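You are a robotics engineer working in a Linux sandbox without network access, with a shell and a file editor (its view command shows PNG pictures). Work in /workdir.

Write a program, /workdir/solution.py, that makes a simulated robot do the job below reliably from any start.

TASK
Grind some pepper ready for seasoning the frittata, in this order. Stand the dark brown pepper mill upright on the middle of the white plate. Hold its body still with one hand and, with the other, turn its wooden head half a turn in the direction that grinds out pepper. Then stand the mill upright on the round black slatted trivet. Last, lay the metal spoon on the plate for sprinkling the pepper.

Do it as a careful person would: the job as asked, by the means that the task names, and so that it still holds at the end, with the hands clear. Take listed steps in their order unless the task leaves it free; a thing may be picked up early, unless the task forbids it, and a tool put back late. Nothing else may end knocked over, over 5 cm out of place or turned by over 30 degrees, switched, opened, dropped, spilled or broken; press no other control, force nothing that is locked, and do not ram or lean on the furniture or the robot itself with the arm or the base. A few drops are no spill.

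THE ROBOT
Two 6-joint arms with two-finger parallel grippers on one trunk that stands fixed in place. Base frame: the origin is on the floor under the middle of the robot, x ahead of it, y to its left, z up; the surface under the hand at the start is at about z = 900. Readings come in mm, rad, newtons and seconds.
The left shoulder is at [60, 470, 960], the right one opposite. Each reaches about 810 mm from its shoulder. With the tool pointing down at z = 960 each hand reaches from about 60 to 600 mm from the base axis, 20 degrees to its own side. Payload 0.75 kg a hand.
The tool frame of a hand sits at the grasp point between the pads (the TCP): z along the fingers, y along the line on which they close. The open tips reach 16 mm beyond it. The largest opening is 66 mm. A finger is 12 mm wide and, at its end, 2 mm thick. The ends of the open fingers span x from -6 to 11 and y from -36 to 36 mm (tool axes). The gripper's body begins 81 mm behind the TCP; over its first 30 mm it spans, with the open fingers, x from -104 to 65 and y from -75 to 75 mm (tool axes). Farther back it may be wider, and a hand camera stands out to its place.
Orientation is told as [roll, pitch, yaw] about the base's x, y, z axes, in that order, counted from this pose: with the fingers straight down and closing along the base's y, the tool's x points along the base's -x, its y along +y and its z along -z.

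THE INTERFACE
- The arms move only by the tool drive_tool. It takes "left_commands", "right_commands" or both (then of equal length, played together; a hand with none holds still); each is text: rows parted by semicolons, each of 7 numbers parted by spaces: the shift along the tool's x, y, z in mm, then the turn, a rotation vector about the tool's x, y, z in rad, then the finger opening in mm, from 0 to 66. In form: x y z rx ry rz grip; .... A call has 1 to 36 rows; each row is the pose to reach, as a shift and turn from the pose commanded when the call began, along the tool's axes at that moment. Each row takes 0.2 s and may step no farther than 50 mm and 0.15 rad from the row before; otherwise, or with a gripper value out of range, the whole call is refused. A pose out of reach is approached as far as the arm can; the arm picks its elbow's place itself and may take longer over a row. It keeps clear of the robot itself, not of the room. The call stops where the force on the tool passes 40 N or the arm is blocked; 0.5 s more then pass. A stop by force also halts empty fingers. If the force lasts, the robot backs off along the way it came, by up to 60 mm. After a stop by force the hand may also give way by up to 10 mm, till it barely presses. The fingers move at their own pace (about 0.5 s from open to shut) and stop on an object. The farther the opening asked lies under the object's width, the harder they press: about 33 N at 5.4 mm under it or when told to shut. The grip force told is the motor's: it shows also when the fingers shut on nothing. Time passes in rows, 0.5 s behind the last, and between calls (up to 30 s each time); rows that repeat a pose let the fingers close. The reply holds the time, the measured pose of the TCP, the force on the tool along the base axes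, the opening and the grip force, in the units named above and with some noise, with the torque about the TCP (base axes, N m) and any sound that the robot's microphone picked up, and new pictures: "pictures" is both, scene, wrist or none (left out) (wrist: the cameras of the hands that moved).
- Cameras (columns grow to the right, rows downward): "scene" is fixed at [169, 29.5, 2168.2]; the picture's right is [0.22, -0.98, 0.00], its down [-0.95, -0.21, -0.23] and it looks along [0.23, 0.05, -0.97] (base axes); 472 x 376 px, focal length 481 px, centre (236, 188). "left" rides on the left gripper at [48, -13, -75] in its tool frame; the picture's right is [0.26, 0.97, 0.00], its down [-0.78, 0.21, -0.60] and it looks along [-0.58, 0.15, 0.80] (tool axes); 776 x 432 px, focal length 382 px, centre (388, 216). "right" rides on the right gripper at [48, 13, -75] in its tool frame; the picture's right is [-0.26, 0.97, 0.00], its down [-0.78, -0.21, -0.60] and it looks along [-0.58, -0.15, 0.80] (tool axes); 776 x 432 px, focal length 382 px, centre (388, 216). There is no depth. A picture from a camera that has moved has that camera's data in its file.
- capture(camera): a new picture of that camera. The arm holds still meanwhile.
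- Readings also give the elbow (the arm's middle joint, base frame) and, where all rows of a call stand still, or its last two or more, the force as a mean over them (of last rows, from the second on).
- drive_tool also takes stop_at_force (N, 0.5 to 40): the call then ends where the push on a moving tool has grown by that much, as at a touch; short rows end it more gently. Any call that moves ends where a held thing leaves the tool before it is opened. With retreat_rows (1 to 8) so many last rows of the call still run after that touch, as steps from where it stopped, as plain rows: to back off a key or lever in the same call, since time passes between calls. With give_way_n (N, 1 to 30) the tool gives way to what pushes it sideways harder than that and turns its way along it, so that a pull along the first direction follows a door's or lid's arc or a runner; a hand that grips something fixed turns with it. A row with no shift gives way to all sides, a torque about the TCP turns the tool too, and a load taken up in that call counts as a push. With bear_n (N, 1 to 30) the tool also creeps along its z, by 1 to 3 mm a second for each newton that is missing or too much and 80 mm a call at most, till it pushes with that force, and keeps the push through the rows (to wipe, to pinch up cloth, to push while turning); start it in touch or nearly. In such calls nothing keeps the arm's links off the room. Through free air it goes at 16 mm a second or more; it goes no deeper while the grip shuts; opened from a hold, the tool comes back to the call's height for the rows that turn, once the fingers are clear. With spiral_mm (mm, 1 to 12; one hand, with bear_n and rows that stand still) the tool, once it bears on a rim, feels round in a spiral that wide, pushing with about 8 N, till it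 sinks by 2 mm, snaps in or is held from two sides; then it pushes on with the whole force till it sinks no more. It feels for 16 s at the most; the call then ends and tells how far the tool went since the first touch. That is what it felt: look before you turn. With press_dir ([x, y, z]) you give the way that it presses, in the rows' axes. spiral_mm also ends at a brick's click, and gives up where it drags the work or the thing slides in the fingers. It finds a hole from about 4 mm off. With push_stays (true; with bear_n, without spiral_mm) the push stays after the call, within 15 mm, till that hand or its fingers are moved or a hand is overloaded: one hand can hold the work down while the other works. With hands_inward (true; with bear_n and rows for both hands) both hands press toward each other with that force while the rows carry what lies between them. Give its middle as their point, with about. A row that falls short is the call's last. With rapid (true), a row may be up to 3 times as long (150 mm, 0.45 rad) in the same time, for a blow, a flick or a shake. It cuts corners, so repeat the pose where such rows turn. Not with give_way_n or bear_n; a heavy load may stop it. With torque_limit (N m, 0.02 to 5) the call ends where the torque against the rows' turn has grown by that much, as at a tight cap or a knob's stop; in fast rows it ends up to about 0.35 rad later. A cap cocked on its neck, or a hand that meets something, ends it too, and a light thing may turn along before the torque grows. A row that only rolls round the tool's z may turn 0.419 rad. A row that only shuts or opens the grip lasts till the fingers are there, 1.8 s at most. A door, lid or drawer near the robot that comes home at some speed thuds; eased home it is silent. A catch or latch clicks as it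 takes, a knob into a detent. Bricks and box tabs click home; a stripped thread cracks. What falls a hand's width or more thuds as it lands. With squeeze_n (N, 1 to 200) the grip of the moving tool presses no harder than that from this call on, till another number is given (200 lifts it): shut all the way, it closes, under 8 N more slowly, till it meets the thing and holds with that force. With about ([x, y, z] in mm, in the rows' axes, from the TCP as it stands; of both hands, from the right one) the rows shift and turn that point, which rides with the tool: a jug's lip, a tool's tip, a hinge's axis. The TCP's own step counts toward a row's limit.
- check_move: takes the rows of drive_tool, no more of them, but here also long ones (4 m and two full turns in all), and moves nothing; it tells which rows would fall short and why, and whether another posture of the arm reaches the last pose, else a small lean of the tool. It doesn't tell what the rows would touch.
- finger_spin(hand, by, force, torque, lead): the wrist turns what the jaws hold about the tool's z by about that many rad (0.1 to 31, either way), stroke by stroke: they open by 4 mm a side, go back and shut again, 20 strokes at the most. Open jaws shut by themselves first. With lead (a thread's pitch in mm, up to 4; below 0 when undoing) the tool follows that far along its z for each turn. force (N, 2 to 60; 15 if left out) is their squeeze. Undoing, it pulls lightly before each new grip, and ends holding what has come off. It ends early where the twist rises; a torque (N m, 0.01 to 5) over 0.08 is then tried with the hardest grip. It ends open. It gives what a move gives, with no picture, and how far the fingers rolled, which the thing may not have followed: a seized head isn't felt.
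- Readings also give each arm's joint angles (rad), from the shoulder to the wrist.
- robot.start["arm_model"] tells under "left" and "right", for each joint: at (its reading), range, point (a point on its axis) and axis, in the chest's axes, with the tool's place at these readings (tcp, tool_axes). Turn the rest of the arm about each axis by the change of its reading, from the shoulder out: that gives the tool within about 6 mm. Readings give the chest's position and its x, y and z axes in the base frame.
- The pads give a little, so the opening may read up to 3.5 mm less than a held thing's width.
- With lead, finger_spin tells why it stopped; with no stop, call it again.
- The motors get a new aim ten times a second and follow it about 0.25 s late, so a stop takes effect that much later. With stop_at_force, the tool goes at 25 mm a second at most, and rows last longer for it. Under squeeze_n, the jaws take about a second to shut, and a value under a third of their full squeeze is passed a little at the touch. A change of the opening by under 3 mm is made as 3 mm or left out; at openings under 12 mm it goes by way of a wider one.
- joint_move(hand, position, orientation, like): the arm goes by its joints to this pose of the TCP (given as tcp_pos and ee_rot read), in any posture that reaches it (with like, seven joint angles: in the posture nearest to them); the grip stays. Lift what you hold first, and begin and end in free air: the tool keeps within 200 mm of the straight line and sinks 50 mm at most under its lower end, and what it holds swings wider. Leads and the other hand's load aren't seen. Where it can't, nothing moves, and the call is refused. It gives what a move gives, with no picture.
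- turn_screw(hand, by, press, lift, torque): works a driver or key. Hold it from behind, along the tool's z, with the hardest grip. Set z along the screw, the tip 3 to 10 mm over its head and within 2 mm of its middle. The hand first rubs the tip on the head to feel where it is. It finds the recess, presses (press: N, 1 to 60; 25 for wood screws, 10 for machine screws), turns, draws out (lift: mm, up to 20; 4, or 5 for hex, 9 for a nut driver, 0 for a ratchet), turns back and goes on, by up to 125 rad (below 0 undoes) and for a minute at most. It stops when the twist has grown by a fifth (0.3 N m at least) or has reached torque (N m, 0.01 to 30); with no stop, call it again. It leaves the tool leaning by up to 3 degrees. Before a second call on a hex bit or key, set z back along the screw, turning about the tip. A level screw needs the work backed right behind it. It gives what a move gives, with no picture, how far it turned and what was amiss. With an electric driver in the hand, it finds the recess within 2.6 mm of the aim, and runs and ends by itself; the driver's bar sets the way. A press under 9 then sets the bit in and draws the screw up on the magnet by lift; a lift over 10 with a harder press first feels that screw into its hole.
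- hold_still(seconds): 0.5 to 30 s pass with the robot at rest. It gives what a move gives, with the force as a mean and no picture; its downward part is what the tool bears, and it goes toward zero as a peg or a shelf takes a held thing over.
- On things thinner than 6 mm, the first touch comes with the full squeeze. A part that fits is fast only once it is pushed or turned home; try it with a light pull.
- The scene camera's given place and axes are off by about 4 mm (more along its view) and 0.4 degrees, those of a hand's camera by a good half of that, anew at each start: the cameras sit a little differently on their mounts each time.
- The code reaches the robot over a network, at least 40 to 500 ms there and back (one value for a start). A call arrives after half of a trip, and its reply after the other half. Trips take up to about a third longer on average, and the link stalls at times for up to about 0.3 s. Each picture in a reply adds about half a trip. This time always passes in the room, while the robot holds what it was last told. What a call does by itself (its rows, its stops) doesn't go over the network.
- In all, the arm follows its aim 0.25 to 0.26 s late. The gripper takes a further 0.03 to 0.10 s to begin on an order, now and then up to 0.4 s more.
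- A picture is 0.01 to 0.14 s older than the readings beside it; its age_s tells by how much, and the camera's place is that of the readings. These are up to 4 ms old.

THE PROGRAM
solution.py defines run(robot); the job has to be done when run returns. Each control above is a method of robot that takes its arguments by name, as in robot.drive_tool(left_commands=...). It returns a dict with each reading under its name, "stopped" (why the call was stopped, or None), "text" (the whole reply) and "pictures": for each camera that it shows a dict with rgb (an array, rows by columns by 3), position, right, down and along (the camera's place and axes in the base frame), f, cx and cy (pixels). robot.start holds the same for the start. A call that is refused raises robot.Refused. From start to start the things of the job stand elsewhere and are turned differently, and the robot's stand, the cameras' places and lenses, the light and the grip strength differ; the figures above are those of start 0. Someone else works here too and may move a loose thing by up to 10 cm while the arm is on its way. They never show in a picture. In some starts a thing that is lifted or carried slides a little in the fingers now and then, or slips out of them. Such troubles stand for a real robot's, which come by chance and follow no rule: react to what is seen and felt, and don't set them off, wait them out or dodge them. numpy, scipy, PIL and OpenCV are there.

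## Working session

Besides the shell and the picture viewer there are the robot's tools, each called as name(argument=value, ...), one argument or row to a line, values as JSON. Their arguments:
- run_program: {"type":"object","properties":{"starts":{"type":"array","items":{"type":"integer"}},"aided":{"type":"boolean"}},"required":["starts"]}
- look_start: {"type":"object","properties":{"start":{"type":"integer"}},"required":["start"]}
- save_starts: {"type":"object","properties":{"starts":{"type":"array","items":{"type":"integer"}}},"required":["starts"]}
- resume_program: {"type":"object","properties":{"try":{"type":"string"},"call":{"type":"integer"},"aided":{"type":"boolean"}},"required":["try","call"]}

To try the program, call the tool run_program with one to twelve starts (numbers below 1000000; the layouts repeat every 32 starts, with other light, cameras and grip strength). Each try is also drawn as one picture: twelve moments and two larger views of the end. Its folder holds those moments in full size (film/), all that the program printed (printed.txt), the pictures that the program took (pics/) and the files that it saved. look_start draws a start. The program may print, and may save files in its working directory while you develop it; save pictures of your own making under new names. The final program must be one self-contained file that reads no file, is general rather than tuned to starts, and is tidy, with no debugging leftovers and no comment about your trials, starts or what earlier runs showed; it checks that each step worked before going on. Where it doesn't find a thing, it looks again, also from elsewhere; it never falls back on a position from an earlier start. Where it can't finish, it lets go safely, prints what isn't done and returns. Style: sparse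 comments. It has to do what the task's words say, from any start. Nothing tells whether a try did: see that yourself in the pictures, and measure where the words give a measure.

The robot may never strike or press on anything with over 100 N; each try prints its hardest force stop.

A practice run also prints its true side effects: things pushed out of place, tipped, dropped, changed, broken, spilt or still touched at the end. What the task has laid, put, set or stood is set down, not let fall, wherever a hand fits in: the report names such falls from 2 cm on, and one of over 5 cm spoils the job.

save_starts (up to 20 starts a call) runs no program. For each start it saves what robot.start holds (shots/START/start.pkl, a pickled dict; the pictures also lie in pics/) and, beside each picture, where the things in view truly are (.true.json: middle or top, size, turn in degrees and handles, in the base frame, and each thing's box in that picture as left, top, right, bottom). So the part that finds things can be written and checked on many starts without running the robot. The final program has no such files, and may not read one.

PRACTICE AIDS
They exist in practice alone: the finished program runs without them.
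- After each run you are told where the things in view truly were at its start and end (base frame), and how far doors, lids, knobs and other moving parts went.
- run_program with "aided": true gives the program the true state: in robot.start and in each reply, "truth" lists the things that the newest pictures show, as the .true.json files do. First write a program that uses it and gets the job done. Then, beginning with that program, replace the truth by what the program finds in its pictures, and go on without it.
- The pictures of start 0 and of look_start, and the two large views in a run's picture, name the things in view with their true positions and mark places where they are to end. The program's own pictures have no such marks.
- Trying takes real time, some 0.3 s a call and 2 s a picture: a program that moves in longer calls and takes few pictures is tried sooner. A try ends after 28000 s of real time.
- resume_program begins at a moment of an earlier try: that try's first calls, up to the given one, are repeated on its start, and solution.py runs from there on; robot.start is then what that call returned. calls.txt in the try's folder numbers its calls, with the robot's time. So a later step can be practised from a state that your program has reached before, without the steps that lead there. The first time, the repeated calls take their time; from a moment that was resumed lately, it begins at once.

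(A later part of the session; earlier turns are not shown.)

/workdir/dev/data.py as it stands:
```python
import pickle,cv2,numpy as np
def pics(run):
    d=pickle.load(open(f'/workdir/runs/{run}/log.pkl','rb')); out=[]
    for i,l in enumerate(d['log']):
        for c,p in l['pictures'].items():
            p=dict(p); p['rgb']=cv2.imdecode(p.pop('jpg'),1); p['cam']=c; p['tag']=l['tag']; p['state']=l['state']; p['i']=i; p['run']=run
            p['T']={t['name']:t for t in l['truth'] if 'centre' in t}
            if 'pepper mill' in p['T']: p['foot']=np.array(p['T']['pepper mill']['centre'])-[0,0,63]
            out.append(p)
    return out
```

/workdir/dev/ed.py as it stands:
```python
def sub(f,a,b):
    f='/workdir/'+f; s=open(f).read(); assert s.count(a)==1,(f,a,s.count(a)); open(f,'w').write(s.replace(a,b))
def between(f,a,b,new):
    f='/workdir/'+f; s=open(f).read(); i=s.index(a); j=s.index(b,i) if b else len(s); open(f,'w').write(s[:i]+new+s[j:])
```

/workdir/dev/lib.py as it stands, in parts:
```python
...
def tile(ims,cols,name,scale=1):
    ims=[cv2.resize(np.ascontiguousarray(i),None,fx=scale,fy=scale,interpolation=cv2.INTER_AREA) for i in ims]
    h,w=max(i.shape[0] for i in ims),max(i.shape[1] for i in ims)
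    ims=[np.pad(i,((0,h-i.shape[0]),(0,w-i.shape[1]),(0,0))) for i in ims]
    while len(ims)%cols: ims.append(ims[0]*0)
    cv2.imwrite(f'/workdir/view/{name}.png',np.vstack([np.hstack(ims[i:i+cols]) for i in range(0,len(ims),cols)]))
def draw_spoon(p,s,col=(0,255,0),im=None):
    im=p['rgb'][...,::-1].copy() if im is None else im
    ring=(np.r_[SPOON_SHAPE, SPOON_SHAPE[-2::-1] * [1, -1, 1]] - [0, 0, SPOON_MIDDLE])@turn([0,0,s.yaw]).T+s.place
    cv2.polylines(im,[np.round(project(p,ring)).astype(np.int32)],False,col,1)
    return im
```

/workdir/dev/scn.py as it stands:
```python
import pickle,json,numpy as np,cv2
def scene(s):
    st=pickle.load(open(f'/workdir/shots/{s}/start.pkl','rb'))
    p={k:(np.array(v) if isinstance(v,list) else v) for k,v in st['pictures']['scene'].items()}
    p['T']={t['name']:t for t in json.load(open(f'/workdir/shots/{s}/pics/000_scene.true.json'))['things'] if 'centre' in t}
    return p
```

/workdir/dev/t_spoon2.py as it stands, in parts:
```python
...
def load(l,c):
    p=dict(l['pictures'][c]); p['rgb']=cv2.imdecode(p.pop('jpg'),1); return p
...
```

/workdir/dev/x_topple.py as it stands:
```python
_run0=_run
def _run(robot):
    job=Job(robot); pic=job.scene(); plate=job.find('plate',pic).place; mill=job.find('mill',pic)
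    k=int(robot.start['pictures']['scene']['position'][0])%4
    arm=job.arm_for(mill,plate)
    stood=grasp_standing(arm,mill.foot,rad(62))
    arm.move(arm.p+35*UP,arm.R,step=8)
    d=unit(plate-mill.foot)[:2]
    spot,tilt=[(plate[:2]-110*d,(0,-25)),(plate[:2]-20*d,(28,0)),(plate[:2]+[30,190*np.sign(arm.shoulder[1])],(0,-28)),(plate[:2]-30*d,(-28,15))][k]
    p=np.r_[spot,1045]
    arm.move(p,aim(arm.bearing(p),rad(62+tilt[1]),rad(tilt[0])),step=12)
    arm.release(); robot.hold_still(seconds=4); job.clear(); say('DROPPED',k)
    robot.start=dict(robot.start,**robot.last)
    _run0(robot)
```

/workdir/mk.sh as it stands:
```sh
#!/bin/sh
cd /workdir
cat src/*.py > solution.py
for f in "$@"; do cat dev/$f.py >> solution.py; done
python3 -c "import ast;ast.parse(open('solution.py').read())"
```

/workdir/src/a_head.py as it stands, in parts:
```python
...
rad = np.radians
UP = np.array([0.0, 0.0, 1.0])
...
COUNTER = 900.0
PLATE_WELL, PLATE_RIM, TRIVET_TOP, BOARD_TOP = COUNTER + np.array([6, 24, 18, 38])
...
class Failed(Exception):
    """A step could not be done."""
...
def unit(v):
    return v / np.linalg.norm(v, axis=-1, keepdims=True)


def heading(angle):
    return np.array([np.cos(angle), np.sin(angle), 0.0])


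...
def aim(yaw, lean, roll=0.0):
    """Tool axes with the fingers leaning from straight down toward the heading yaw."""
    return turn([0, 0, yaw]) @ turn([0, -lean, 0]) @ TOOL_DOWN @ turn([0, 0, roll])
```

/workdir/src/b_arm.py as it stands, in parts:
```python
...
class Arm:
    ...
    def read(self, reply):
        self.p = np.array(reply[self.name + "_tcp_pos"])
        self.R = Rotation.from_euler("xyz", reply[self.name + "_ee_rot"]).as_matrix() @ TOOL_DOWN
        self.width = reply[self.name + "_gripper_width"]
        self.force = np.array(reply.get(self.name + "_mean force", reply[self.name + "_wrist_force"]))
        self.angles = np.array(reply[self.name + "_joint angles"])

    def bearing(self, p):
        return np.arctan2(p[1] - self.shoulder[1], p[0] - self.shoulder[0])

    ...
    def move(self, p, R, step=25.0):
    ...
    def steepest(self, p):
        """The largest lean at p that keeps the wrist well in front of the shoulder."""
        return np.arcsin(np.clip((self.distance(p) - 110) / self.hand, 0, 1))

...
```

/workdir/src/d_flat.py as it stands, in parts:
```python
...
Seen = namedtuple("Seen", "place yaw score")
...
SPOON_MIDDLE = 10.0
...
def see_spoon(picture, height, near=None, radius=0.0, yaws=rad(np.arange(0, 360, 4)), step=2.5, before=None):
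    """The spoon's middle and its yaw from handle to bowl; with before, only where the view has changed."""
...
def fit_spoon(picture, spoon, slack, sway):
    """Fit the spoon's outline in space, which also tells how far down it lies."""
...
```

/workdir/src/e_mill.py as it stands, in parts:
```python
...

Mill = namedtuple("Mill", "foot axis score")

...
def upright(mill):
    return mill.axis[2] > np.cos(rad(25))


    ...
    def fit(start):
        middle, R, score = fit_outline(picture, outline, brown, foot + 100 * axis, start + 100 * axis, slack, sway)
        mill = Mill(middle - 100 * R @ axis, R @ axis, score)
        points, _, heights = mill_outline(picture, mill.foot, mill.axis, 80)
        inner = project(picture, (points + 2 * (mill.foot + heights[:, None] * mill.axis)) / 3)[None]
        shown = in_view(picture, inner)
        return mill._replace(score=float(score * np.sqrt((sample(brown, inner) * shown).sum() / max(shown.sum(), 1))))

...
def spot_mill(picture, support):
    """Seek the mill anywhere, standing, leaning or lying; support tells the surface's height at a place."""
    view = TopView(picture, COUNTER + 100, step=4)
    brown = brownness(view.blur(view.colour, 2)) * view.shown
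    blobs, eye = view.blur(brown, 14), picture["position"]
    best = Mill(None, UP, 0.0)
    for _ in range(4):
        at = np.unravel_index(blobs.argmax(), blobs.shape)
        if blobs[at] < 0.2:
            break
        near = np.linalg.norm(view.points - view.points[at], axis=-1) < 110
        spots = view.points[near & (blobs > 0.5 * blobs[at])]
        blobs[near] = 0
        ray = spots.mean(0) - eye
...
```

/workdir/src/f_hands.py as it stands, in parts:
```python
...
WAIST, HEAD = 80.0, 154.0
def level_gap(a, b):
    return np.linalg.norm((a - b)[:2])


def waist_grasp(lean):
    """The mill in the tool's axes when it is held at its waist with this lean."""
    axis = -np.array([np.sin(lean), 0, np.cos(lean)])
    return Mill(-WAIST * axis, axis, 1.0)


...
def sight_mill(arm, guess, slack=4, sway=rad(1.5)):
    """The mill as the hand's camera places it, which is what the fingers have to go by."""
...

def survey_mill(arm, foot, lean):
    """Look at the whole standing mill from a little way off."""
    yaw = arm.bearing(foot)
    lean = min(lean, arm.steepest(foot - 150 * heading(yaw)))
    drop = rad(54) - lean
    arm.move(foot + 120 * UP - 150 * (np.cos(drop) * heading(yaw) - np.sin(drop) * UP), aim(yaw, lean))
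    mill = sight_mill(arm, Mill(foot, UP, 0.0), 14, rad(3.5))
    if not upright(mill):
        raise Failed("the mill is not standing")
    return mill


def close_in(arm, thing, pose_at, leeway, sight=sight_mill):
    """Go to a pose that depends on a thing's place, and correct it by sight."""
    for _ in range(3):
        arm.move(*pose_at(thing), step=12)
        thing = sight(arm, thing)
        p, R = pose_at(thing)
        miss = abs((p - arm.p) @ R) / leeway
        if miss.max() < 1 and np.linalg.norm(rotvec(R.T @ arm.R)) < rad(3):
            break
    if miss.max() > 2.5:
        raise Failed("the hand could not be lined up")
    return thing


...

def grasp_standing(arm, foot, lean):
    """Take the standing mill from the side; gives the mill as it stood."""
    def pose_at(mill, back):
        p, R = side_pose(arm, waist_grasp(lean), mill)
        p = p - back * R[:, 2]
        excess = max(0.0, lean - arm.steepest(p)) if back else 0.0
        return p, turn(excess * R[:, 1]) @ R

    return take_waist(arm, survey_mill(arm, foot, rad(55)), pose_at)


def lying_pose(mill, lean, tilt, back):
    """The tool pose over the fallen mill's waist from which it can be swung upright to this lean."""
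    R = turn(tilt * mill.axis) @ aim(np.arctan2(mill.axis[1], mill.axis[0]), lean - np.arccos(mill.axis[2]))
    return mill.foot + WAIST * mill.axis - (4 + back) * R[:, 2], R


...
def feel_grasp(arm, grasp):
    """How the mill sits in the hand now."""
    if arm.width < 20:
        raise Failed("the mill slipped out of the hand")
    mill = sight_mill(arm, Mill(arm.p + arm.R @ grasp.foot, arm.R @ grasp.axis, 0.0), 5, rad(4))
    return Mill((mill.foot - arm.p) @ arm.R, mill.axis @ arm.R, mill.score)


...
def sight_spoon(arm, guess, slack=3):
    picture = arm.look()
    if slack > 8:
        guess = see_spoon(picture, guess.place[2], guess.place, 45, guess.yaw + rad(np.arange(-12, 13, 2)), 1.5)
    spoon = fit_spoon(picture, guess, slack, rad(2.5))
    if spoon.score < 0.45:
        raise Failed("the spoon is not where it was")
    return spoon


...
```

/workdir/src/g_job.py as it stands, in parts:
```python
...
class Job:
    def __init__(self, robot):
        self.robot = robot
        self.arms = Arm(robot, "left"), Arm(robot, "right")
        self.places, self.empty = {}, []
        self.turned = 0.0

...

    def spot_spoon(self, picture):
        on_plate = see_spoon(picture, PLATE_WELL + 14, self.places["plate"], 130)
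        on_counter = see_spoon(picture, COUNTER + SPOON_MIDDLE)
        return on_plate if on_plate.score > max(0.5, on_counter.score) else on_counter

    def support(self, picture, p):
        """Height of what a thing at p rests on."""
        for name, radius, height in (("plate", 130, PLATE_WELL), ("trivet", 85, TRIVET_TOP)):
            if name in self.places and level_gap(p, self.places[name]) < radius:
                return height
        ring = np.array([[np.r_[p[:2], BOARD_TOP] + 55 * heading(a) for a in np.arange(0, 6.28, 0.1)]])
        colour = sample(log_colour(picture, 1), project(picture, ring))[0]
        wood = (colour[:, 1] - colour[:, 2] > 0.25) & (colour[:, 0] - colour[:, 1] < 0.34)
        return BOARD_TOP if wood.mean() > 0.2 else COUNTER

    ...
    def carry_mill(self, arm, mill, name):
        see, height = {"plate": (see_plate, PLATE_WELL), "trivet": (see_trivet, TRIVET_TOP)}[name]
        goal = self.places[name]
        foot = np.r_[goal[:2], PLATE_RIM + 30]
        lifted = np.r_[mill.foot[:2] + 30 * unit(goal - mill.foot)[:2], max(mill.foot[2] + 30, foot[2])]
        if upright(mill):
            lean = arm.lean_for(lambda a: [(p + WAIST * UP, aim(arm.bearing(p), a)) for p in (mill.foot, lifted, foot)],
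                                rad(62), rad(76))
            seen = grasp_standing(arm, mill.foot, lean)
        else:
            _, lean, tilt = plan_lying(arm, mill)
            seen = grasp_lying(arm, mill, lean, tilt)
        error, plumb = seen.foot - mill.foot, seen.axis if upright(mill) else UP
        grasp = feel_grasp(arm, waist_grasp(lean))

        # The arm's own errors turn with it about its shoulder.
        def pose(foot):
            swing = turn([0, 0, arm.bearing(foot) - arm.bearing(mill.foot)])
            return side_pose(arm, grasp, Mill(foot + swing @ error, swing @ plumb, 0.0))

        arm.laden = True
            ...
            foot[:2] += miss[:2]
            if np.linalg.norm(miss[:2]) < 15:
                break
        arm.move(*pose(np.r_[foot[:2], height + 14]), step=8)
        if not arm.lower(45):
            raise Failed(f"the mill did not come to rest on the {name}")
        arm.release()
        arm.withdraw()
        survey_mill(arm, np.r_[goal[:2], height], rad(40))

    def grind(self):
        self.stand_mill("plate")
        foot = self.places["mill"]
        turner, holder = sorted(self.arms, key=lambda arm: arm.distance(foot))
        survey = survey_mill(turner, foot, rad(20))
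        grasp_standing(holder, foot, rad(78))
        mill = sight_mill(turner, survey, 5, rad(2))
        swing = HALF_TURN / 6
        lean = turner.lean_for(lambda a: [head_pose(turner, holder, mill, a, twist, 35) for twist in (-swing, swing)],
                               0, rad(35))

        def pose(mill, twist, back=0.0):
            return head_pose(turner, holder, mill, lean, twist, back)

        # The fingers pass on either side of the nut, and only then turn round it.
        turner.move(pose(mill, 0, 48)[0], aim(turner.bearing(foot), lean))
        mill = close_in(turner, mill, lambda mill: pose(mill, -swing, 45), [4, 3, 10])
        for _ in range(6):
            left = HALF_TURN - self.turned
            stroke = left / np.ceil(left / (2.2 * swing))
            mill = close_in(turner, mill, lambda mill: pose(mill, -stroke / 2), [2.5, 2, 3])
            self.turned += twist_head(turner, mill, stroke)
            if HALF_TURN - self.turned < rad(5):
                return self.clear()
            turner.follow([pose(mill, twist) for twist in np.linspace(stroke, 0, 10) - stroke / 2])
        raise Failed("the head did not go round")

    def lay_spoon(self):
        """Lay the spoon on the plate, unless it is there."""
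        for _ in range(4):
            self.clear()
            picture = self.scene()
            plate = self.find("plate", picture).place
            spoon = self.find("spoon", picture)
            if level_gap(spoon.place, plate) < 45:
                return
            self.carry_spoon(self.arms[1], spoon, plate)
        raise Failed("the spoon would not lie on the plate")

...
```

```bash
cd /workdir && cat > /tmp/v.py <<'E'
exec(open('/workdir/dev/lib.py').read())
import pickle,re
ims=[]
for run in('022_start37','022_start35','022_start32'):
  L=pickle.load(open(f'/workdir/runs/{run}/log.pkl','rb'))['log']; T=open(f'/workdir/runs/{run}/trace.txt').read()
  i0=int(re.findall(r'\[(\d+)\] DROPPED spoon',T)[0])
  for i,s,a,d,y in re.findall(r'\[(\d+)\] fit_spoon (\S+) \[(.*?)\] d \[(.*?)\] (\S+)',T):
    i=int(i)
    if not i0<i<i0+22: continue
    p=dict(list(L[i-1]['pictures'].values())[0]); p['rgb']=cv2.imdecode(p.pop('jpg'),1)
    g=Seen(np.array(a.split(),float)-np.array(d.split(),float),rad(float(y)),0)
    F=[fit_spoon(p,g,sl,rad(sw)) for sl,sw in((6,2.5),(6,np.array([8,8,2.5])),(10,np.array([10,10,4])))]
    print(run,i,s,*[f'{f.score:.2f} {f.place} {np.degrees(f.yaw):.0f} |' for f in F],[(t['centre'],t['tilt']) for t in L[i-1]['truth'] if t['name']=='spoon' and 'centre' in t])
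    ims.append(draw_spoon(p,F[1]))
tile(ims[:9],3,'sp',0.5)
E
python3 /tmp/v.py
```

```text
022_start37 205 0.53 0.54 [378.5 -35.3 918.5] -141 | 0.55 [375.3 -37.5 922.2] -140 | 0.54 [377.8 -36.1 919. ] -141 | [([372.0, -35.0, 925.0], 12)]
022_start37 207 0.45 0.45 [380.3 -29.1 920.2] -141 | 0.50 [376.1 -32.7 922.3] -141 | 0.51 [374.8 -33.6 923.4] -141 | [([372.0, -35.0, 925.0], 12)]
022_start37 214 0.53 0.53 [378.6 -35.  918.5] -141 | 0.55 [375.7 -37.4 921. ] -141 | 0.55 [377.3 -36.2 919.7] -141 | [([372.0, -35.0, 925.0], 12)]
022_start37 216 0.44 0.44 [381.1 -28.6 919.2] -141 | 0.49 [373.8 -34.6 924.1] -141 | 0.49 [373.6 -34.7 924.3] -141 | [([372.0, -35.0, 925.0], 12)]
022_start35 175 0.49 0.49 [ 351.9 -269.5  916.4] 22 | 0.52 [ 356.7 -267.1  913.2] 23 | 0.56 [ 361.3 -264.6  907.7] 22 | [([347.0, -278.0, 923.0], 16)]
022_start35 177 0.52 0.53 [ 360.2 -266.5  910.5] 24 | 0.55 [ 358.  -267.1  912. ] 23 | 0.56 [ 359.2 -266.7  910.6] 23 | [([347.0, -278.0, 923.0], 16)]
022_start35 179 0.58 0.60 [ 362.  -264.5  910.1] 23 | 0.63 [ 362.3 -264.3  910.5] 23 | 0.63 [ 363.9 -263.8  910. ] 23 | [([347.0, -278.0, 923.0], 16)]
022_start32 190 0.67 0.67 [ 357.1 -220.4  909.6] 66 | 0.77 [ 355.5 -221.6  912.5] 68 | 0.78 [ 356.1 -220.3  910.9] 68 | [([353.0, -208.0, 909.0], 17)]
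022_start32 192 0.63 0.63 [ 352.4 -221.6  904.1] 67 | 0.75 [ 349.6 -225.9  905. ] 69 | 0.75 [ 351.3 -223.4  901.4] 70 | [([353.0, -208.0, 909.0], 17)]
022_start32 194 0.46 0.56 [ 354.3 -211.3  908.9] 67 | 0.79 [ 354.4 -209.7  909.2] 69 | 0.79 [ 354.7 -209.2  908.9] 69 | [([353.0, -208.0, 909.0], 17)]
```

View /workdir/view/sp.png

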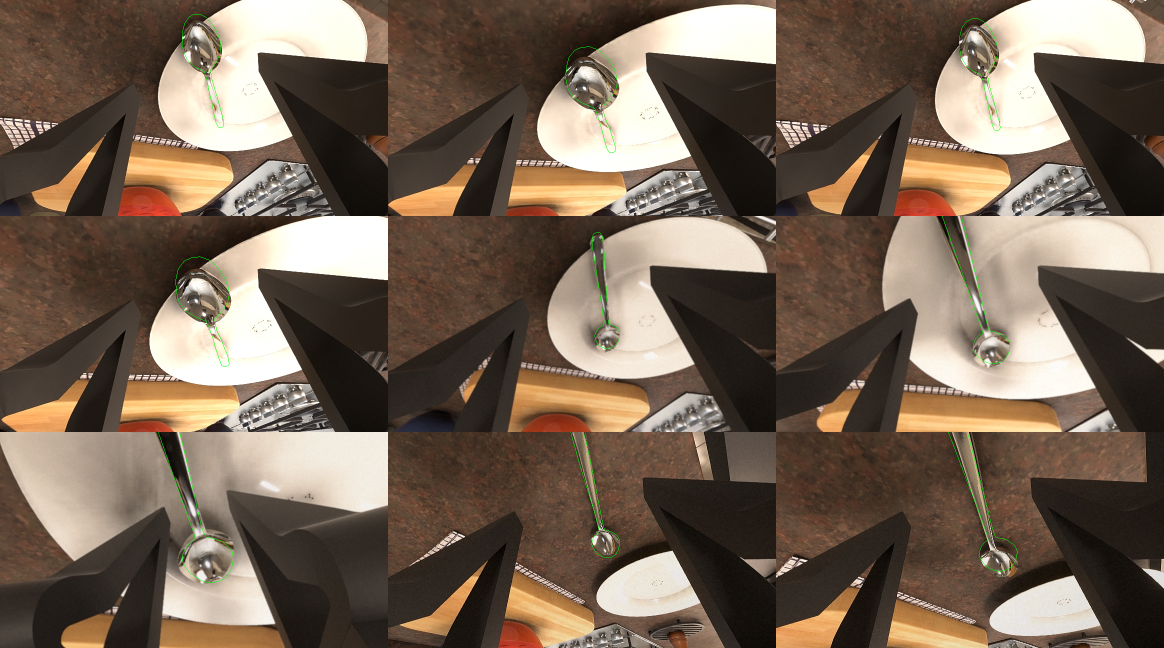

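```bash
cd /workdir && cat > /tmp/e8.py <<'E'
exec(open('/workdir/dev/ed.py').read())
sub('src/e_mill.py','namedtuple("Mill", "foot axis score")','namedtuple("Mill", "foot axis score", defaults=(UP, 0.0))')
sub('src/e_mill.py','best = Mill(None, UP, 0.0)','best = Mill(None)')
sub('src/f_hands.py','Mill(-WAIST * axis, axis, 1.0)','Mill(-WAIST * axis, axis)')
sub('src/f_hands.py','Mill(None, UP, 0.0)','Mill(None)')
between('src/f_hands.py','def survey_mill','def close_in','''def survey_mill(arm, guess, lean):
    """Look at the whole standing mill from a little way off."""
    yaw = arm.bearing(guess.foot)
    lean = min(lean, arm.steepest(guess.foot - 150 * heading(yaw)))
    drop = rad(54) - lean
    arm.move(guess.foot + 120 * UP - 150 * (np.cos(drop) * heading(yaw) - np.sin(drop) * UP), aim(yaw, lean))
    mill = sight_mill(arm, guess, 14, rad(3.5))
    if not upright(mill):
        raise Failed("the mill is not standing")
    return mill


''')
sub('src/f_hands.py','def grasp_standing(arm, foot, lean):','def grasp_standing(arm, guess, lean):')
sub('src/f_hands.py','survey_mill(arm, foot, rad(55))','survey_mill(arm, guess, rad(55))')
sub('src/f_hands.py','(4 + back) * R[:, 2]','(16 * abs(tilt) + back) * R[:, 2]')
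sub('src/f_hands.py','arm.R @ grasp.axis, 0.0)','arm.R @ grasp.axis)')
sub('src/f_hands.py','''    spoon = fit_spoon(picture, guess, slack, rad(2.5))
    if spoon.score < 0.45:
''','''    spoon = fit_spoon(picture, guess, slack, rad(2.5))
    if spoon.score < 0.65:
        spoon = max(spoon, fit_spoon(picture, guess, max(slack, 6), rad([8, 8, 2.5])), key=lambda fit: fit.score)
    if spoon.score < (0.45 if slack > 8 else 0.4):
''')
sub('src/g_job.py','seen = grasp_standing(arm, mill.foot, lean)','seen = grasp_standing(arm, mill, lean)')
sub('src/g_job.py','error, plumb = seen.foot - mill.foot, seen.axis if upright(mill) else UP','error, plumb = seen.foot - mill.foot, unit(UP + seen.axis - mill.axis) if upright(mill) else UP')
sub('src/g_job.py','swing @ plumb, 0.0)','swing @ plumb)')
sub('src/g_job.py','survey_mill(arm, np.r_[goal[:2], height], rad(40))','survey_mill(arm, Mill(np.r_[goal[:2], height]), rad(40))')
sub('src/g_job.py','survey_mill(turner, foot, rad(20))','survey_mill(turner, Mill(foot), rad(20))')
sub('src/g_job.py','grasp_standing(holder, foot, rad(78))','grasp_standing(holder, Mill(foot), rad(78))')
between('src/g_job.py','    def spot_spoon','    def support','''    def spot_spoon(self, picture):
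        """The spoon on the plate, on the counter, or wherever it has got to since it was first seen."""
        fits = [see_spoon(picture, PLATE_WELL + 14, self.places["plate"], 70),
                see_spoon(picture, COUNTER + SPOON_MIDDLE)]
        if self.before and level_gap(picture["position"], self.before["position"]) < 1:
            fits.append(see_spoon(picture, COUNTER + 15, before=self.before))
        return max(fits, key=lambda fit: fit.score)

''')
sub('src/g_job.py','''        self.places, self.empty = {}, []
''','''        self.places, self.empty, self.before = {}, [], None
''')
sub('src/g_job.py','''            if level_gap(spoon.place, plate) < 45:
                return
''','''            if level_gap(spoon.place, plate) < 45:
                return
            self.before = self.before or picture
''')
sub('dev/x_topple.py','grasp_standing(arm,mill.foot,','grasp_standing(arm,mill,')
E
python3 /tmp/e8.py; ./mk.sh hook x_slip
```

```text
(no output)
```

run_program(
  starts=[37,44,51,38,42,46],
  aided=true,
)

```text
start 37: the program ran to its end; ended at 383 s after 217 calls; force stops 0; side effects: none; picture: runs/023_start37/film.png
truly, at the start (base frame, mm): pepper mill middle [592.0, 68.0, 1001.0], turned -90.0 degrees; dinner plate middle [371.0, 34.0, 912.0], turned -8.0 degrees; pepper mill head middle [592.0, 68.0, 1090.0], turned to 0.0 degrees (shut 0.0, open 360.0); trivet top [380.0, 341.0, 918.0], turned -129.0 degrees; spoon middle [399.0, -264.0, 909.0], turned 130.0 degrees; trivet middle [380.0, 341.0, 909.0], turned -129.0 degrees; salt mill head middle [630.0, -510.0, 1052.0], turned to 0.0 degrees (shut 0.0, open 360.0); oven temperature dial middle [219.0, 530.0, 796.0], turned to 0.0 degrees (shut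 0.0, open 260.0); salt mill middle [630.0, -510.0, 963.0], turned -90.0 degrees; back left burner knob middle [598.0, 308.0, 917.0], turned to 0.0 degrees (shut 0.0, open 180.0)
truly, at the end (base frame, mm): pepper mill middle [377.0, 349.0, 981.0], turned -5.0 degrees; dinner plate middle [372.0, 36.0, 912.0], turned -7.0 degrees; pepper mill head middle [377.0, 349.0, 1070.0], turned to 193.2 degrees (shut 0.0, open 360.0); trivet top [379.0, 342.0, 918.0], turned -130.0 degrees; spoon middle [370.0, 27.0, 921.0], turned -123.0 degrees; pepper mill nut middle [377.0, 349.0, 1102.0], turned to 0.0 degrees (shut 0.0, open 180.0); trivet middle [379.0, 342.0, 909.0], turned -130.0 degrees; salt mill nut middle [630.0, -510.0, 1084.0], turned to 0.0 degrees (shut 0.0, open 180.0); salt mill head middle [630.0, -510.0, 1052.0], turned to 0.0 degrees (shut 0.0, open 360.0); oven temperature dial middle [219.0, 530.0, 796.0], turned to 0.0 degrees (shut 0.0, open 260.0); salt mill middle [630.0, -510.0, 963.0], turned -90.0 degrees; back left burner knob middle [598.0, 308.0, 917.0], turned to 0.0 degrees (shut 0.0, open 180.0)
truly, parts that move: pepper mill head turns from 0 (shut) to 360 (open) degrees: 0 at the start, 0 to 193.2 on the way, 193.2 at the end; salt mill head turns from 0 (shut) to 360 (open) degrees: 0 at the start, 0 to 0 on the way, 0 at the end; oven temperature dial turns from 0 (shut) to 260 (open) degrees: 0 at the start, 0 to 0 on the way, 0 at the end; back left burner knob turns from 0 (shut) to 180 (open) degrees: 0 at the start, 0 to 0 on the way, 0 at the end; front left burner knob turns from 0 (shut) to 180 (open) degrees: 0 at the start, 0 to 0 on the way, 0 at the end; top drawer unit drawer slides from 0 (shut) to 475 (open) mm: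 0 at the start, 0 to 0 on the way, 0 at the end; back middle burner knob turns from 0 (shut) to 180 (open) degrees: 0 at the start, 0 to 0 on the way, 0 at the end; pepper mill nut turns from 0 (shut) to 180 (open) degrees: 0 at the start, 0 to 0 on the way, 0 at the end
Setback: dropped mill.
Setback: dropped spoon.
Done.

start 44: the program ran to its end; ended at 373 s after 206 calls; force stops 0; side effects: none; picture: runs/023_start44/film.png
truly, at the start (base frame, mm): pepper mill middle [592.0, 68.0, 1001.0], turned -90.0 degrees; dinner plate middle [385.0, 50.0, 912.0], turned -90.0 degrees; pepper mill head middle [592.0, 68.0, 1090.0], turned to 0.0 degrees (shut 0.0, open 360.0); trivet top [450.0, 316.0, 918.0], turned -7.0 degrees; spoon middle [414.0, -207.0, 909.0], turned -49.0 degrees; trivet middle [450.0, 316.0, 909.0], turned -7.0 degrees; salt mill head middle [630.0, -510.0, 1052.0], turned to 0.0 degrees (shut 0.0, open 360.0); oven temperature dial middle [219.0, 530.0, 796.0], turned to 0.0 degrees (shut 0.0, open 260.0); salt mill middle [630.0, -510.0, 963.0], turned -90.0 degrees; back left burner knob middle [598.0, 308.0, 917.0], turned to 0.0 degrees (shut 0.0, open 180.0)
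truly, at the end (base frame, mm): pepper mill middle [453.0, 315.0, 981.0], turned -87.0 degrees; dinner plate middle [387.0, 49.0, 912.0], turned -90.0 degrees; pepper mill head middle [453.0, 315.0, 1070.0], turned to 183.3 degrees (shut 0.0, open 360.0); trivet top [450.0, 316.0, 918.0], turned -7.0 degrees; spoon middle [375.0, 47.0, 921.0], turned 60.0 degrees; pepper mill nut middle [453.0, 315.0, 1102.0], turned to 0.0 degrees (shut 0.0, open 180.0); trivet middle [450.0, 316.0, 909.0], turned -7.0 degrees; salt mill nut middle [630.0, -510.0, 1084.0], turned to 0.0 degrees (shut 0.0, open 180.0); salt mill head middle [630.0, -510.0, 1052.0], turned to 0.0 degrees (shut 0.0, open 360.0); oven temperature dial middle [219.0, 530.0, 796.0], turned to 0.0 degrees (shut 0.0, open 260.0); salt mill middle [630.0, -510.0, 963.0], turned -90.0 degrees; back left burner knob middle [598.0, 308.0, 917.0], turned to 0.0 degrees (shut 0.0, open 180.0)
truly, parts that move: pepper mill head turns from 0 (shut) to 360 (open) degrees: 0 at the start, 0 to 183.3 on the way, 183.3 at the end; salt mill head turns from 0 (shut) to 360 (open) degrees: 0 at the start, 0 to 0 on the way, 0 at the end; oven temperature dial turns from 0 (shut) to 260 (open) degrees: 0 at the start, 0 to 0 on the way, 0 at the end; back left burner knob turns from 0 (shut) to 180 (open) degrees: 0 at the start, 0 to 0 on the way, 0 at the end; pepper mill nut turns from 0 (shut) to 180 (open) degrees: 0 at the start, 0 to 0 on the way, 0 at the end; front left burner knob turns from 0 (shut) to 180 (open) degrees: 0 at the start, 0 to 0 on the way, 0 at the end; top drawer unit drawer slides from 0 (shut) to 475 (open) mm: 0 at the start, 0 to 0 on the way, 0 at the end; salt mill nut turns from 0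 (shut) to 180 (open) degrees: 0 at the start, 0 to 0 on the way, 0 at the end
Setback: dropped mill.
Setback: dropped spoon.
Done.

start 51: the program ran to its end; ended at 360 s after 218 calls; force stops 0; side effects: spoon was let fall 3 cm into its place; picture: runs/023_start51/film.png
truly, at the start (base frame, mm): pepper mill middle [592.0, -132.0, 1001.0], turned -90.0 degrees; dinner plate middle [385.0, -150.0, 912.0], turned -90.0 degrees; pepper mill head middle [592.0, -132.0, 1090.0], turned to 0.0 degrees (shut 0.0, open 360.0); trivet top [363.0, 224.0, 918.0], turned -174.0 degrees; spoon middle [386.0, -437.0, 909.0], turned 46.0 degrees; trivet middle [363.0, 224.0, 909.0], turned -174.0 degrees; oven temperature dial middle [219.0, 330.0, 796.0], turned to 0.0 degrees (shut 0.0, open 260.0); salt mill head middle [630.0, -710.0, 1052.0], turned to 0.0 degrees (shut 0.0, open 360.0); table fork middle [679.0, -348.0, 1028.0], turned 63.0 degrees; courgette slice middle [664.0, -283.0, 984.0], turned 156.0 degrees; front middle burner cap middle [675.0, 550.0, 924.0], turned -90.0 degrees
truly, at the end (base frame, mm): pepper mill middle [361.0, 222.0, 981.0], turned -37.0 degrees; dinner plate middle [385.0, -149.0, 912.0], turned -90.0 degrees; pepper mill head middle [361.0, 222.0, 1070.0], turned to 190.9 degrees (shut 0.0, open 360.0); trivet top [363.0, 224.0, 918.0], turned -174.0 degrees; spoon middle [376.0, -274.0, 923.0], turned 79.0 degrees; pepper mill nut middle [361.0, 222.0, 1102.0], turned to 0.0 degrees (shut 0.0, open 180.0); trivet middle [363.0, 224.0, 909.0], turned -174.0 degrees; oven temperature dial middle [219.0, 330.0, 796.0], turned to 0.0 degrees (shut 0.0, open 260.0); salt mill head middle [630.0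, -710.0, 1052.0], turned to 0.0 degrees (shut 0.0, open 360.0); table fork middle [679.0, -348.0, 1028.0], turned 63.0 degrees; oven mode dial middle [219.0, 670.0, 796.0], turned to 0.0 degrees (shut 0.0, open 270.0)
truly, parts that move: pepper mill head turns from 0 (shut) to 360 (open) degrees: 0 at the start, 0 to 190.9 on the way, 190.9 at the end; oven temperature dial turns from 0 (shut) to 260 (open) degrees: 0 at the start, 0 to 0 on the way, 0 at the end; salt mill head turns from 0 (shut) to 360 (open) degrees: 0 at the start, 0 to 0 on the way, 0 at the end; pepper mill nut turns from 0 (shut) to 180 (open) degrees: 0 at the start, 0 to 0 on the way, 0 at the end; top drawer unit drawer slides from 0 (shut) to 475 (open) mm: 0 at the start, 0 to 0 on the way, 0 at the end; back left burner knob turns from 0 (shut) to 180 (open) degrees: 0 at the start, 0 to 0 on the way, 0 at the end; front left burner knob turns from 0 (shut) to 180 (open) degrees: 0 at the start, 0 to 0 on the way, 0 at the end; second drawer unit drawer slides from 0 (shut) to 475 (open) mm: 0 at the start, 0 to 0 on the way, 0 at the end
Setback: dropped mill.
Setback: dropped spoon.
Setback: the spoon is not where it was.
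Setback: the spoon is not where it was.
Setback: the spoon is not where it was.
Setback: the spoon is not where it was.
Not done: laying the spoon on the plate; checking that the mill still stands on the trivet; taking the hands away.

start 38: the program ran to its end; ended at 325 s after 216 calls; force stops 0; side effects: none; picture: runs/023_start38/film.png
truly, at the start (base frame, mm): pepper mill middle [592.0, 118.0, 1001.0], turned -90.0 degrees; dinner plate middle [379.0, 140.0, 912.0], turned 93.0 degrees; pepper mill head middle [592.0, 118.0, 1090.0], turned to 0.0 degrees (shut 0.0, open 360.0); trivet top [446.0, 451.0, 918.0], turned 11.0 degrees; spoon middle [367.0, -144.0, 909.0], turned -135.0 degrees; trivet middle [446.0, 451.0, 909.0], turned 11.0 degrees; salt mill head middle [630.0, -460.0, 1052.0], turned to 0.0 degrees (shut 0.0, open 360.0); salt mill middle [630.0, -460.0, 963.0], turned -90.0 degrees; oven temperature dial middle [219.0, 580.0, 796.0], turned to 0.0 degrees (shut 0.0, open 260.0); back left burner knob middle [598.0, 358.0, 917.0], turned to 0.0 degrees (shut 0.0, open 180.0); front left burner knob middle [658.0, 358.0, 917.0], turned to 0.0 degrees (shut 0.0, open 180.0)
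truly, at the end (base frame, mm): pepper mill middle [445.0, 449.0, 981.0], turned -69.0 degrees; dinner plate middle [381.0, 140.0, 912.0], turned 94.0 degrees; pepper mill head middle [445.0, 449.0, 1070.0], turned to 182.1 degrees (shut 0.0, open 360.0); trivet top [446.0, 451.0, 918.0], turned 11.0 degrees; spoon middle [384.0, 146.0, 920.0], turned -120.0 degrees; pepper mill nut middle [445.0, 449.0, 1102.0], turned to 0.0 degrees (shut 0.0, open 180.0); trivet middle [446.0, 451.0, 909.0], turned 11.0 degrees; salt mill nut middle [630.0, -460.0, 1084.0], turned to 0.0 degrees (shut 0.0, open 180.0); salt mill head middle [630.0, -460.0, 1052.0], turned to 0.0 degrees (shut 0.0, open 360.0); salt mill middle [630.0, -460.0, 963.0], turned -90.0 degrees; oven temperature dial middle [219.0, 580.0, 796.0], turned to 0.0 degrees (shut 0.0, open 260.0); back left burner knob middle [598.0, 358.0, 917.0], turned to 0.0 degrees (shut 0.0, open 180.0)
truly, parts that move: pepper mill head turns from 0 (shut) to 360 (open) degrees: 0 at the start, 0 to 182.1 on the way, 182.1 at the end; salt mill head turns from 0 (shut) to 360 (open) degrees: 0 at the start, 0 to 0 on the way, 0 at the end; oven temperature dial turns from 0 (shut) to 260 (open) degrees: 0 at the start, 0 to 0 on the way, 0 at the end; back left burner knob turns from 0 (shut) to 180 (open) degrees: 0 at the start, 0 to 0 on the way, 0 at the end; front left burner knob turns from 0 (shut) to 180 (open) degrees: 0 at the start, 0 to 0 on the way, 0 at the end; pepper mill nut turns from 0 (shut) to 180 (open) degrees: 0 at the start, 0 to 0 on the way, 0 at the end; top drawer unit drawer slides from 0 (shut) to 475 (open) mm: 0 at the start, 0 to 0 on the way, 0 at the end; back middle burner knob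 turns from 0 (shut) to 180 (open) degrees: 0 at the start, 0 to 0 on the way, 0 at the end
Setback: dropped mill.
Setback: dropped spoon.
Done.

start 42: the program ran to its end; ended at 405 s after 228 calls; force stops 0; side effects: none; picture: runs/023_start42/film.png
truly, at the start (base frame, mm): pepper mill middle [592.0, 68.0, 1001.0], turned -90.0 degrees; dinner plate middle [385.0, 50.0, 912.0], turned -90.0 degrees; pepper mill head middle [592.0, 68.0, 1090.0], turned to 0.0 degrees (shut 0.0, open 360.0); trivet top [341.0, 319.0, 918.0], turned 0.0 degrees; spoon middle [374.0, -217.0, 909.0], turned -136.0 degrees; trivet middle [341.0, 319.0, 909.0], turned 0.0 degrees; salt mill head middle [630.0, -510.0, 1052.0], turned to 0.0 degrees (shut 0.0, open 360.0); oven temperature dial middle [219.0, 530.0, 796.0], turned to 0.0 degrees (shut 0.0, open 260.0); salt mill middle [630.0, -510.0, 963.0], turned -90.0 degrees; back left burner knob middle [598.0, 308.0, 917.0], turned to 0.0 degrees (shut 0.0, open 180.0)
truly, at the end (base frame, mm): pepper mill middle [341.0, 316.0, 981.0], turned -28.0 degrees; dinner plate middle [377.0, 48.0, 912.0], turned -82.0 degrees; pepper mill head middle [341.0, 316.0, 1070.0], turned to 197.4 degrees (shut 0.0, open 360.0); trivet top [341.0, 319.0, 918.0], turned 0.0 degrees; spoon middle [390.0, -77.0, 922.0], turned -136.0 degrees; pepper mill nut middle [341.0, 316.0, 1102.0], turned to 0.0 degrees (shut 0.0, open 180.0); trivet middle [341.0, 319.0, 909.0], turned 0.0 degrees; salt mill nut middle [630.0, -510.0, 1084.0], turned to 0.0 degrees (shut 0.0, open 180.0); salt mill head middle [630.0, -510.0, 1052.0], turned to 0.0 degrees (shut 0.0, open 360.0); oven temperature dial middle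 [219.0, 530.0, 796.0], turned to 0.0 degrees (shut 0.0, open 260.0); salt mill middle [630.0, -510.0, 963.0], turned -90.0 degrees; back left burner knob middle [598.0, 308.0, 917.0], turned to 0.0 degrees (shut 0.0, open 180.0)
truly, parts that move: pepper mill head turns from 0 (shut) to 360 (open) degrees: 0 at the start, -1 to 197.4 on the way, 197.4 at the end; salt mill head turns from 0 (shut) to 360 (open) degrees: 0 at the start, 0 to 0 on the way, 0 at the end; oven temperature dial turns from 0 (shut) to 260 (open) degrees: 0 at the start, 0 to 0 on the way, 0 at the end; back left burner knob turns from 0 (shut) to 180 (open) degrees: 0 at the start, 0 to 0 on the way, 0 at the end; pepper mill nut turns from 0 (shut) to 180 (open) degrees: 0 at the start, 0 to 0 on the way, 0 at the end; front left burner knob turns from 0 (shut) to 180 (open) degrees: 0 at the start, 0 to 0 on the way, 0 at the end; top drawer unit drawer slides from 0 (shut) to 475 (open) mm: 0 at the start, 0 to 0 on the way, 0 at the end; back middle burner knob turns from 0 (shut) to 180 (open) degrees: 0 at the start, 0 to 0 on the way, 0 at the end
Setback: dropped mill.
Setback: dropped spoon.
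Setback: the fingers did not close on the spoon's handle.
Setback: the spoon is not where it was.
Setback: the spoon is not where it was.
Setback: the spoon is not where it was.
Not done: laying the spoon on the plate; checking that the mill still stands on the trivet; taking the hands away.

start 46: the program ran to its end; ended at 375 s after 240 calls; force stops 1, the hardest at 44 N; side effects: none; picture: runs/023_start46/film.png
truly, at the start (base frame, mm): pepper mill middle [592.0, -132.0, 1001.0], turned -90.0 degrees; dinner plate middle [385.0, -150.0, 912.0], turned -90.0 degrees; pepper mill head middle [592.0, -132.0, 1090.0], turned to 0.0 degrees (shut 0.0, open 360.0); trivet top [438.0, 176.0, 918.0], turned 103.0 degrees; spoon middle [309.0, -380.0, 909.0], turned 47.0 degrees; oven temperature dial middle [219.0, 330.0, 796.0], turned to 0.0 degrees (shut 0.0, open 260.0); trivet middle [438.0, 176.0, 909.0], turned 103.0 degrees; salt mill head middle [630.0, -710.0, 1052.0], turned to 0.0 degrees (shut 0.0, open 360.0); oven mode dial middle [219.0, 670.0, 796.0], turned to 0.0 degrees (shut 0.0, open 270.0); table fork middle [679.0, -348.0, 1028.0], turned 63.0 degrees; courgette slice middle [638.0, -253.0, 984.0], turned -23.0 degrees; courgette slice middle [664.0, -283.0, 984.0], turned 156.0 degrees; pepper mill nut middle [592.0, -132.0, 1122.0], turned to 0.0 degrees (shut 0.0, open 180.0); front middle burner cap middle [675.0, 550.0, 924.0], turned -90.0 degrees
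truly, at the end (base frame, mm): pepper mill middle [439.0, 176.0, 981.0], turned -148.0 degrees; dinner plate middle [385.0, -150.0, 912.0], turned -90.0 degrees; pepper mill head middle [439.0, 176.0, 1070.0], turned to 185.4 degrees (shut 0.0, open 360.0); trivet top [438.0, 176.0, 918.0], turned 103.0 degrees; spoon middle [375.0, -167.0, 922.0], turned 44.0 degrees; pepper mill nut middle [439.0, 176.0, 1102.0], turned to 0.0 degrees (shut 0.0, open 180.0); salt mill nut middle [630.0, -710.0, 1084.0], turned to 0.0 degrees (shut 0.0, open 180.0); oven temperature dial middle [219.0, 330.0, 796.0], turned to 0.0 degrees (shut 0.0, open 260.0); trivet middle [438.0, 176.0, 909.0], turned 103.0 degrees; salt mill head middle [630.0, -710.0, 1052.0], turned to 0.0 degrees (shut 0.0, open 360.0); table fork middle [679.0, -348.0, 1028.0], turned 63.0 degrees
truly, parts that move: pepper mill head turns from 0 (shut) to 360 (open) degrees: 0 at the start, 0 to 185.4 on the way, 185.4 at the end; oven temperature dial turns from 0 (shut) to 260 (open) degrees: 0 at the start, 0 to 0 on the way, 0 at the end; salt mill head turns from 0 (shut) to 360 (open) degrees: 0 at the start, 0 to 0 on the way, 0 at the end; oven mode dial turns from 0 (shut) to 270 (open) degrees: 0 at the start, 0 to 0 on the way, 0 at the end; pepper mill nut turns from 0 (shut) to 180 (open) degrees: 0 at the start, 0 to 0 on the way, 0 at the end; top drawer unit drawer slides from 0 (shut) to 475 (open) mm: 0 at the start, 0 to 0 on the way, 0 at the end; back left burner knob turns from 0 (shut) to 180 (open) degrees: 0 at the start, 0 to 0 on the way, 0 at the end; second drawer unit drawer slides from 0 (shut) to 475 (open) mm: 0 at the start, 0 to 0 on the way, 0 at the end
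Setback: dropped mill.
Setback: the spoon is not where it was.
Setback: the fingers did not close on the spoon's handle.
Setback: dropped spoon.
Done.
```

```bash
cd /workdir && python3 dev/summ.py 023 | cut -c1-330
```

```text
  37 off  8.. 9 yaw  0 tilt 0/91 F 29@196 tw 62/62/62 mill 0.55 spoon 0.27 err 8@15 w 5.0/5.9 stilt 23 notes 0 | 20:dropped mill ; 173:dropped spoon
  38 off  6..10 yaw  2 tilt 2/2 F 32@192 tw 61/62/63 mill 0.56 spoon 0.32 err 9@15 w 6.8/5.7 stilt 12 notes 0 | 103:dropped mill ; 171:dropped spoon
  42 off  8.. 9 yaw  0 tilt 1/96 F 30@224 tw 62/62/62 mill 0.45 spoon 0.09 err 10@14 w 5.7/0.0 stilt 12 notes 0 | 18:dropped mill ; 173:dropped spoon ; 193:the fingers did not close on the spoon ; 201:the spoon is not where it was ; 208:the spoon is not where it was ; 224:the spoon is not where it was
  44 off  3.. 4 yaw  0 tilt 1/4 F 29@81 tw 62/62/63 mill 0.51 spoon 0.62 err 11@15 w 4.7/4.7 stilt 20 notes 0 | 20:dropped mill ; 165:dropped spoon
  46 off  5.. 6 yaw  1 tilt 1/89 F 39@219 tw 61/62/62 mill 0.54 spoon 0.12 err 9@125 w 0.0/3.6/3.6 stilt 19 notes 0 | 20:dropped mill ; 152:the spoon is not where it was ; 173:the fingers did not close on the spoon ; 199:dropped spoon
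  51 off  8.. 8 yaw  1 tilt 1/12 F 31@75 tw 61/62/63 mill 0.57 spoon 0.27 err 10@13 w 4.4 stilt 8 notes 0 | 18:dropped mill ; 168:dropped spoon ; 181:the spoon is not where it was ; 192:the spoon is not where it was ; 203:the spoon is not where it was ; 214:the spoon is not where it was
```

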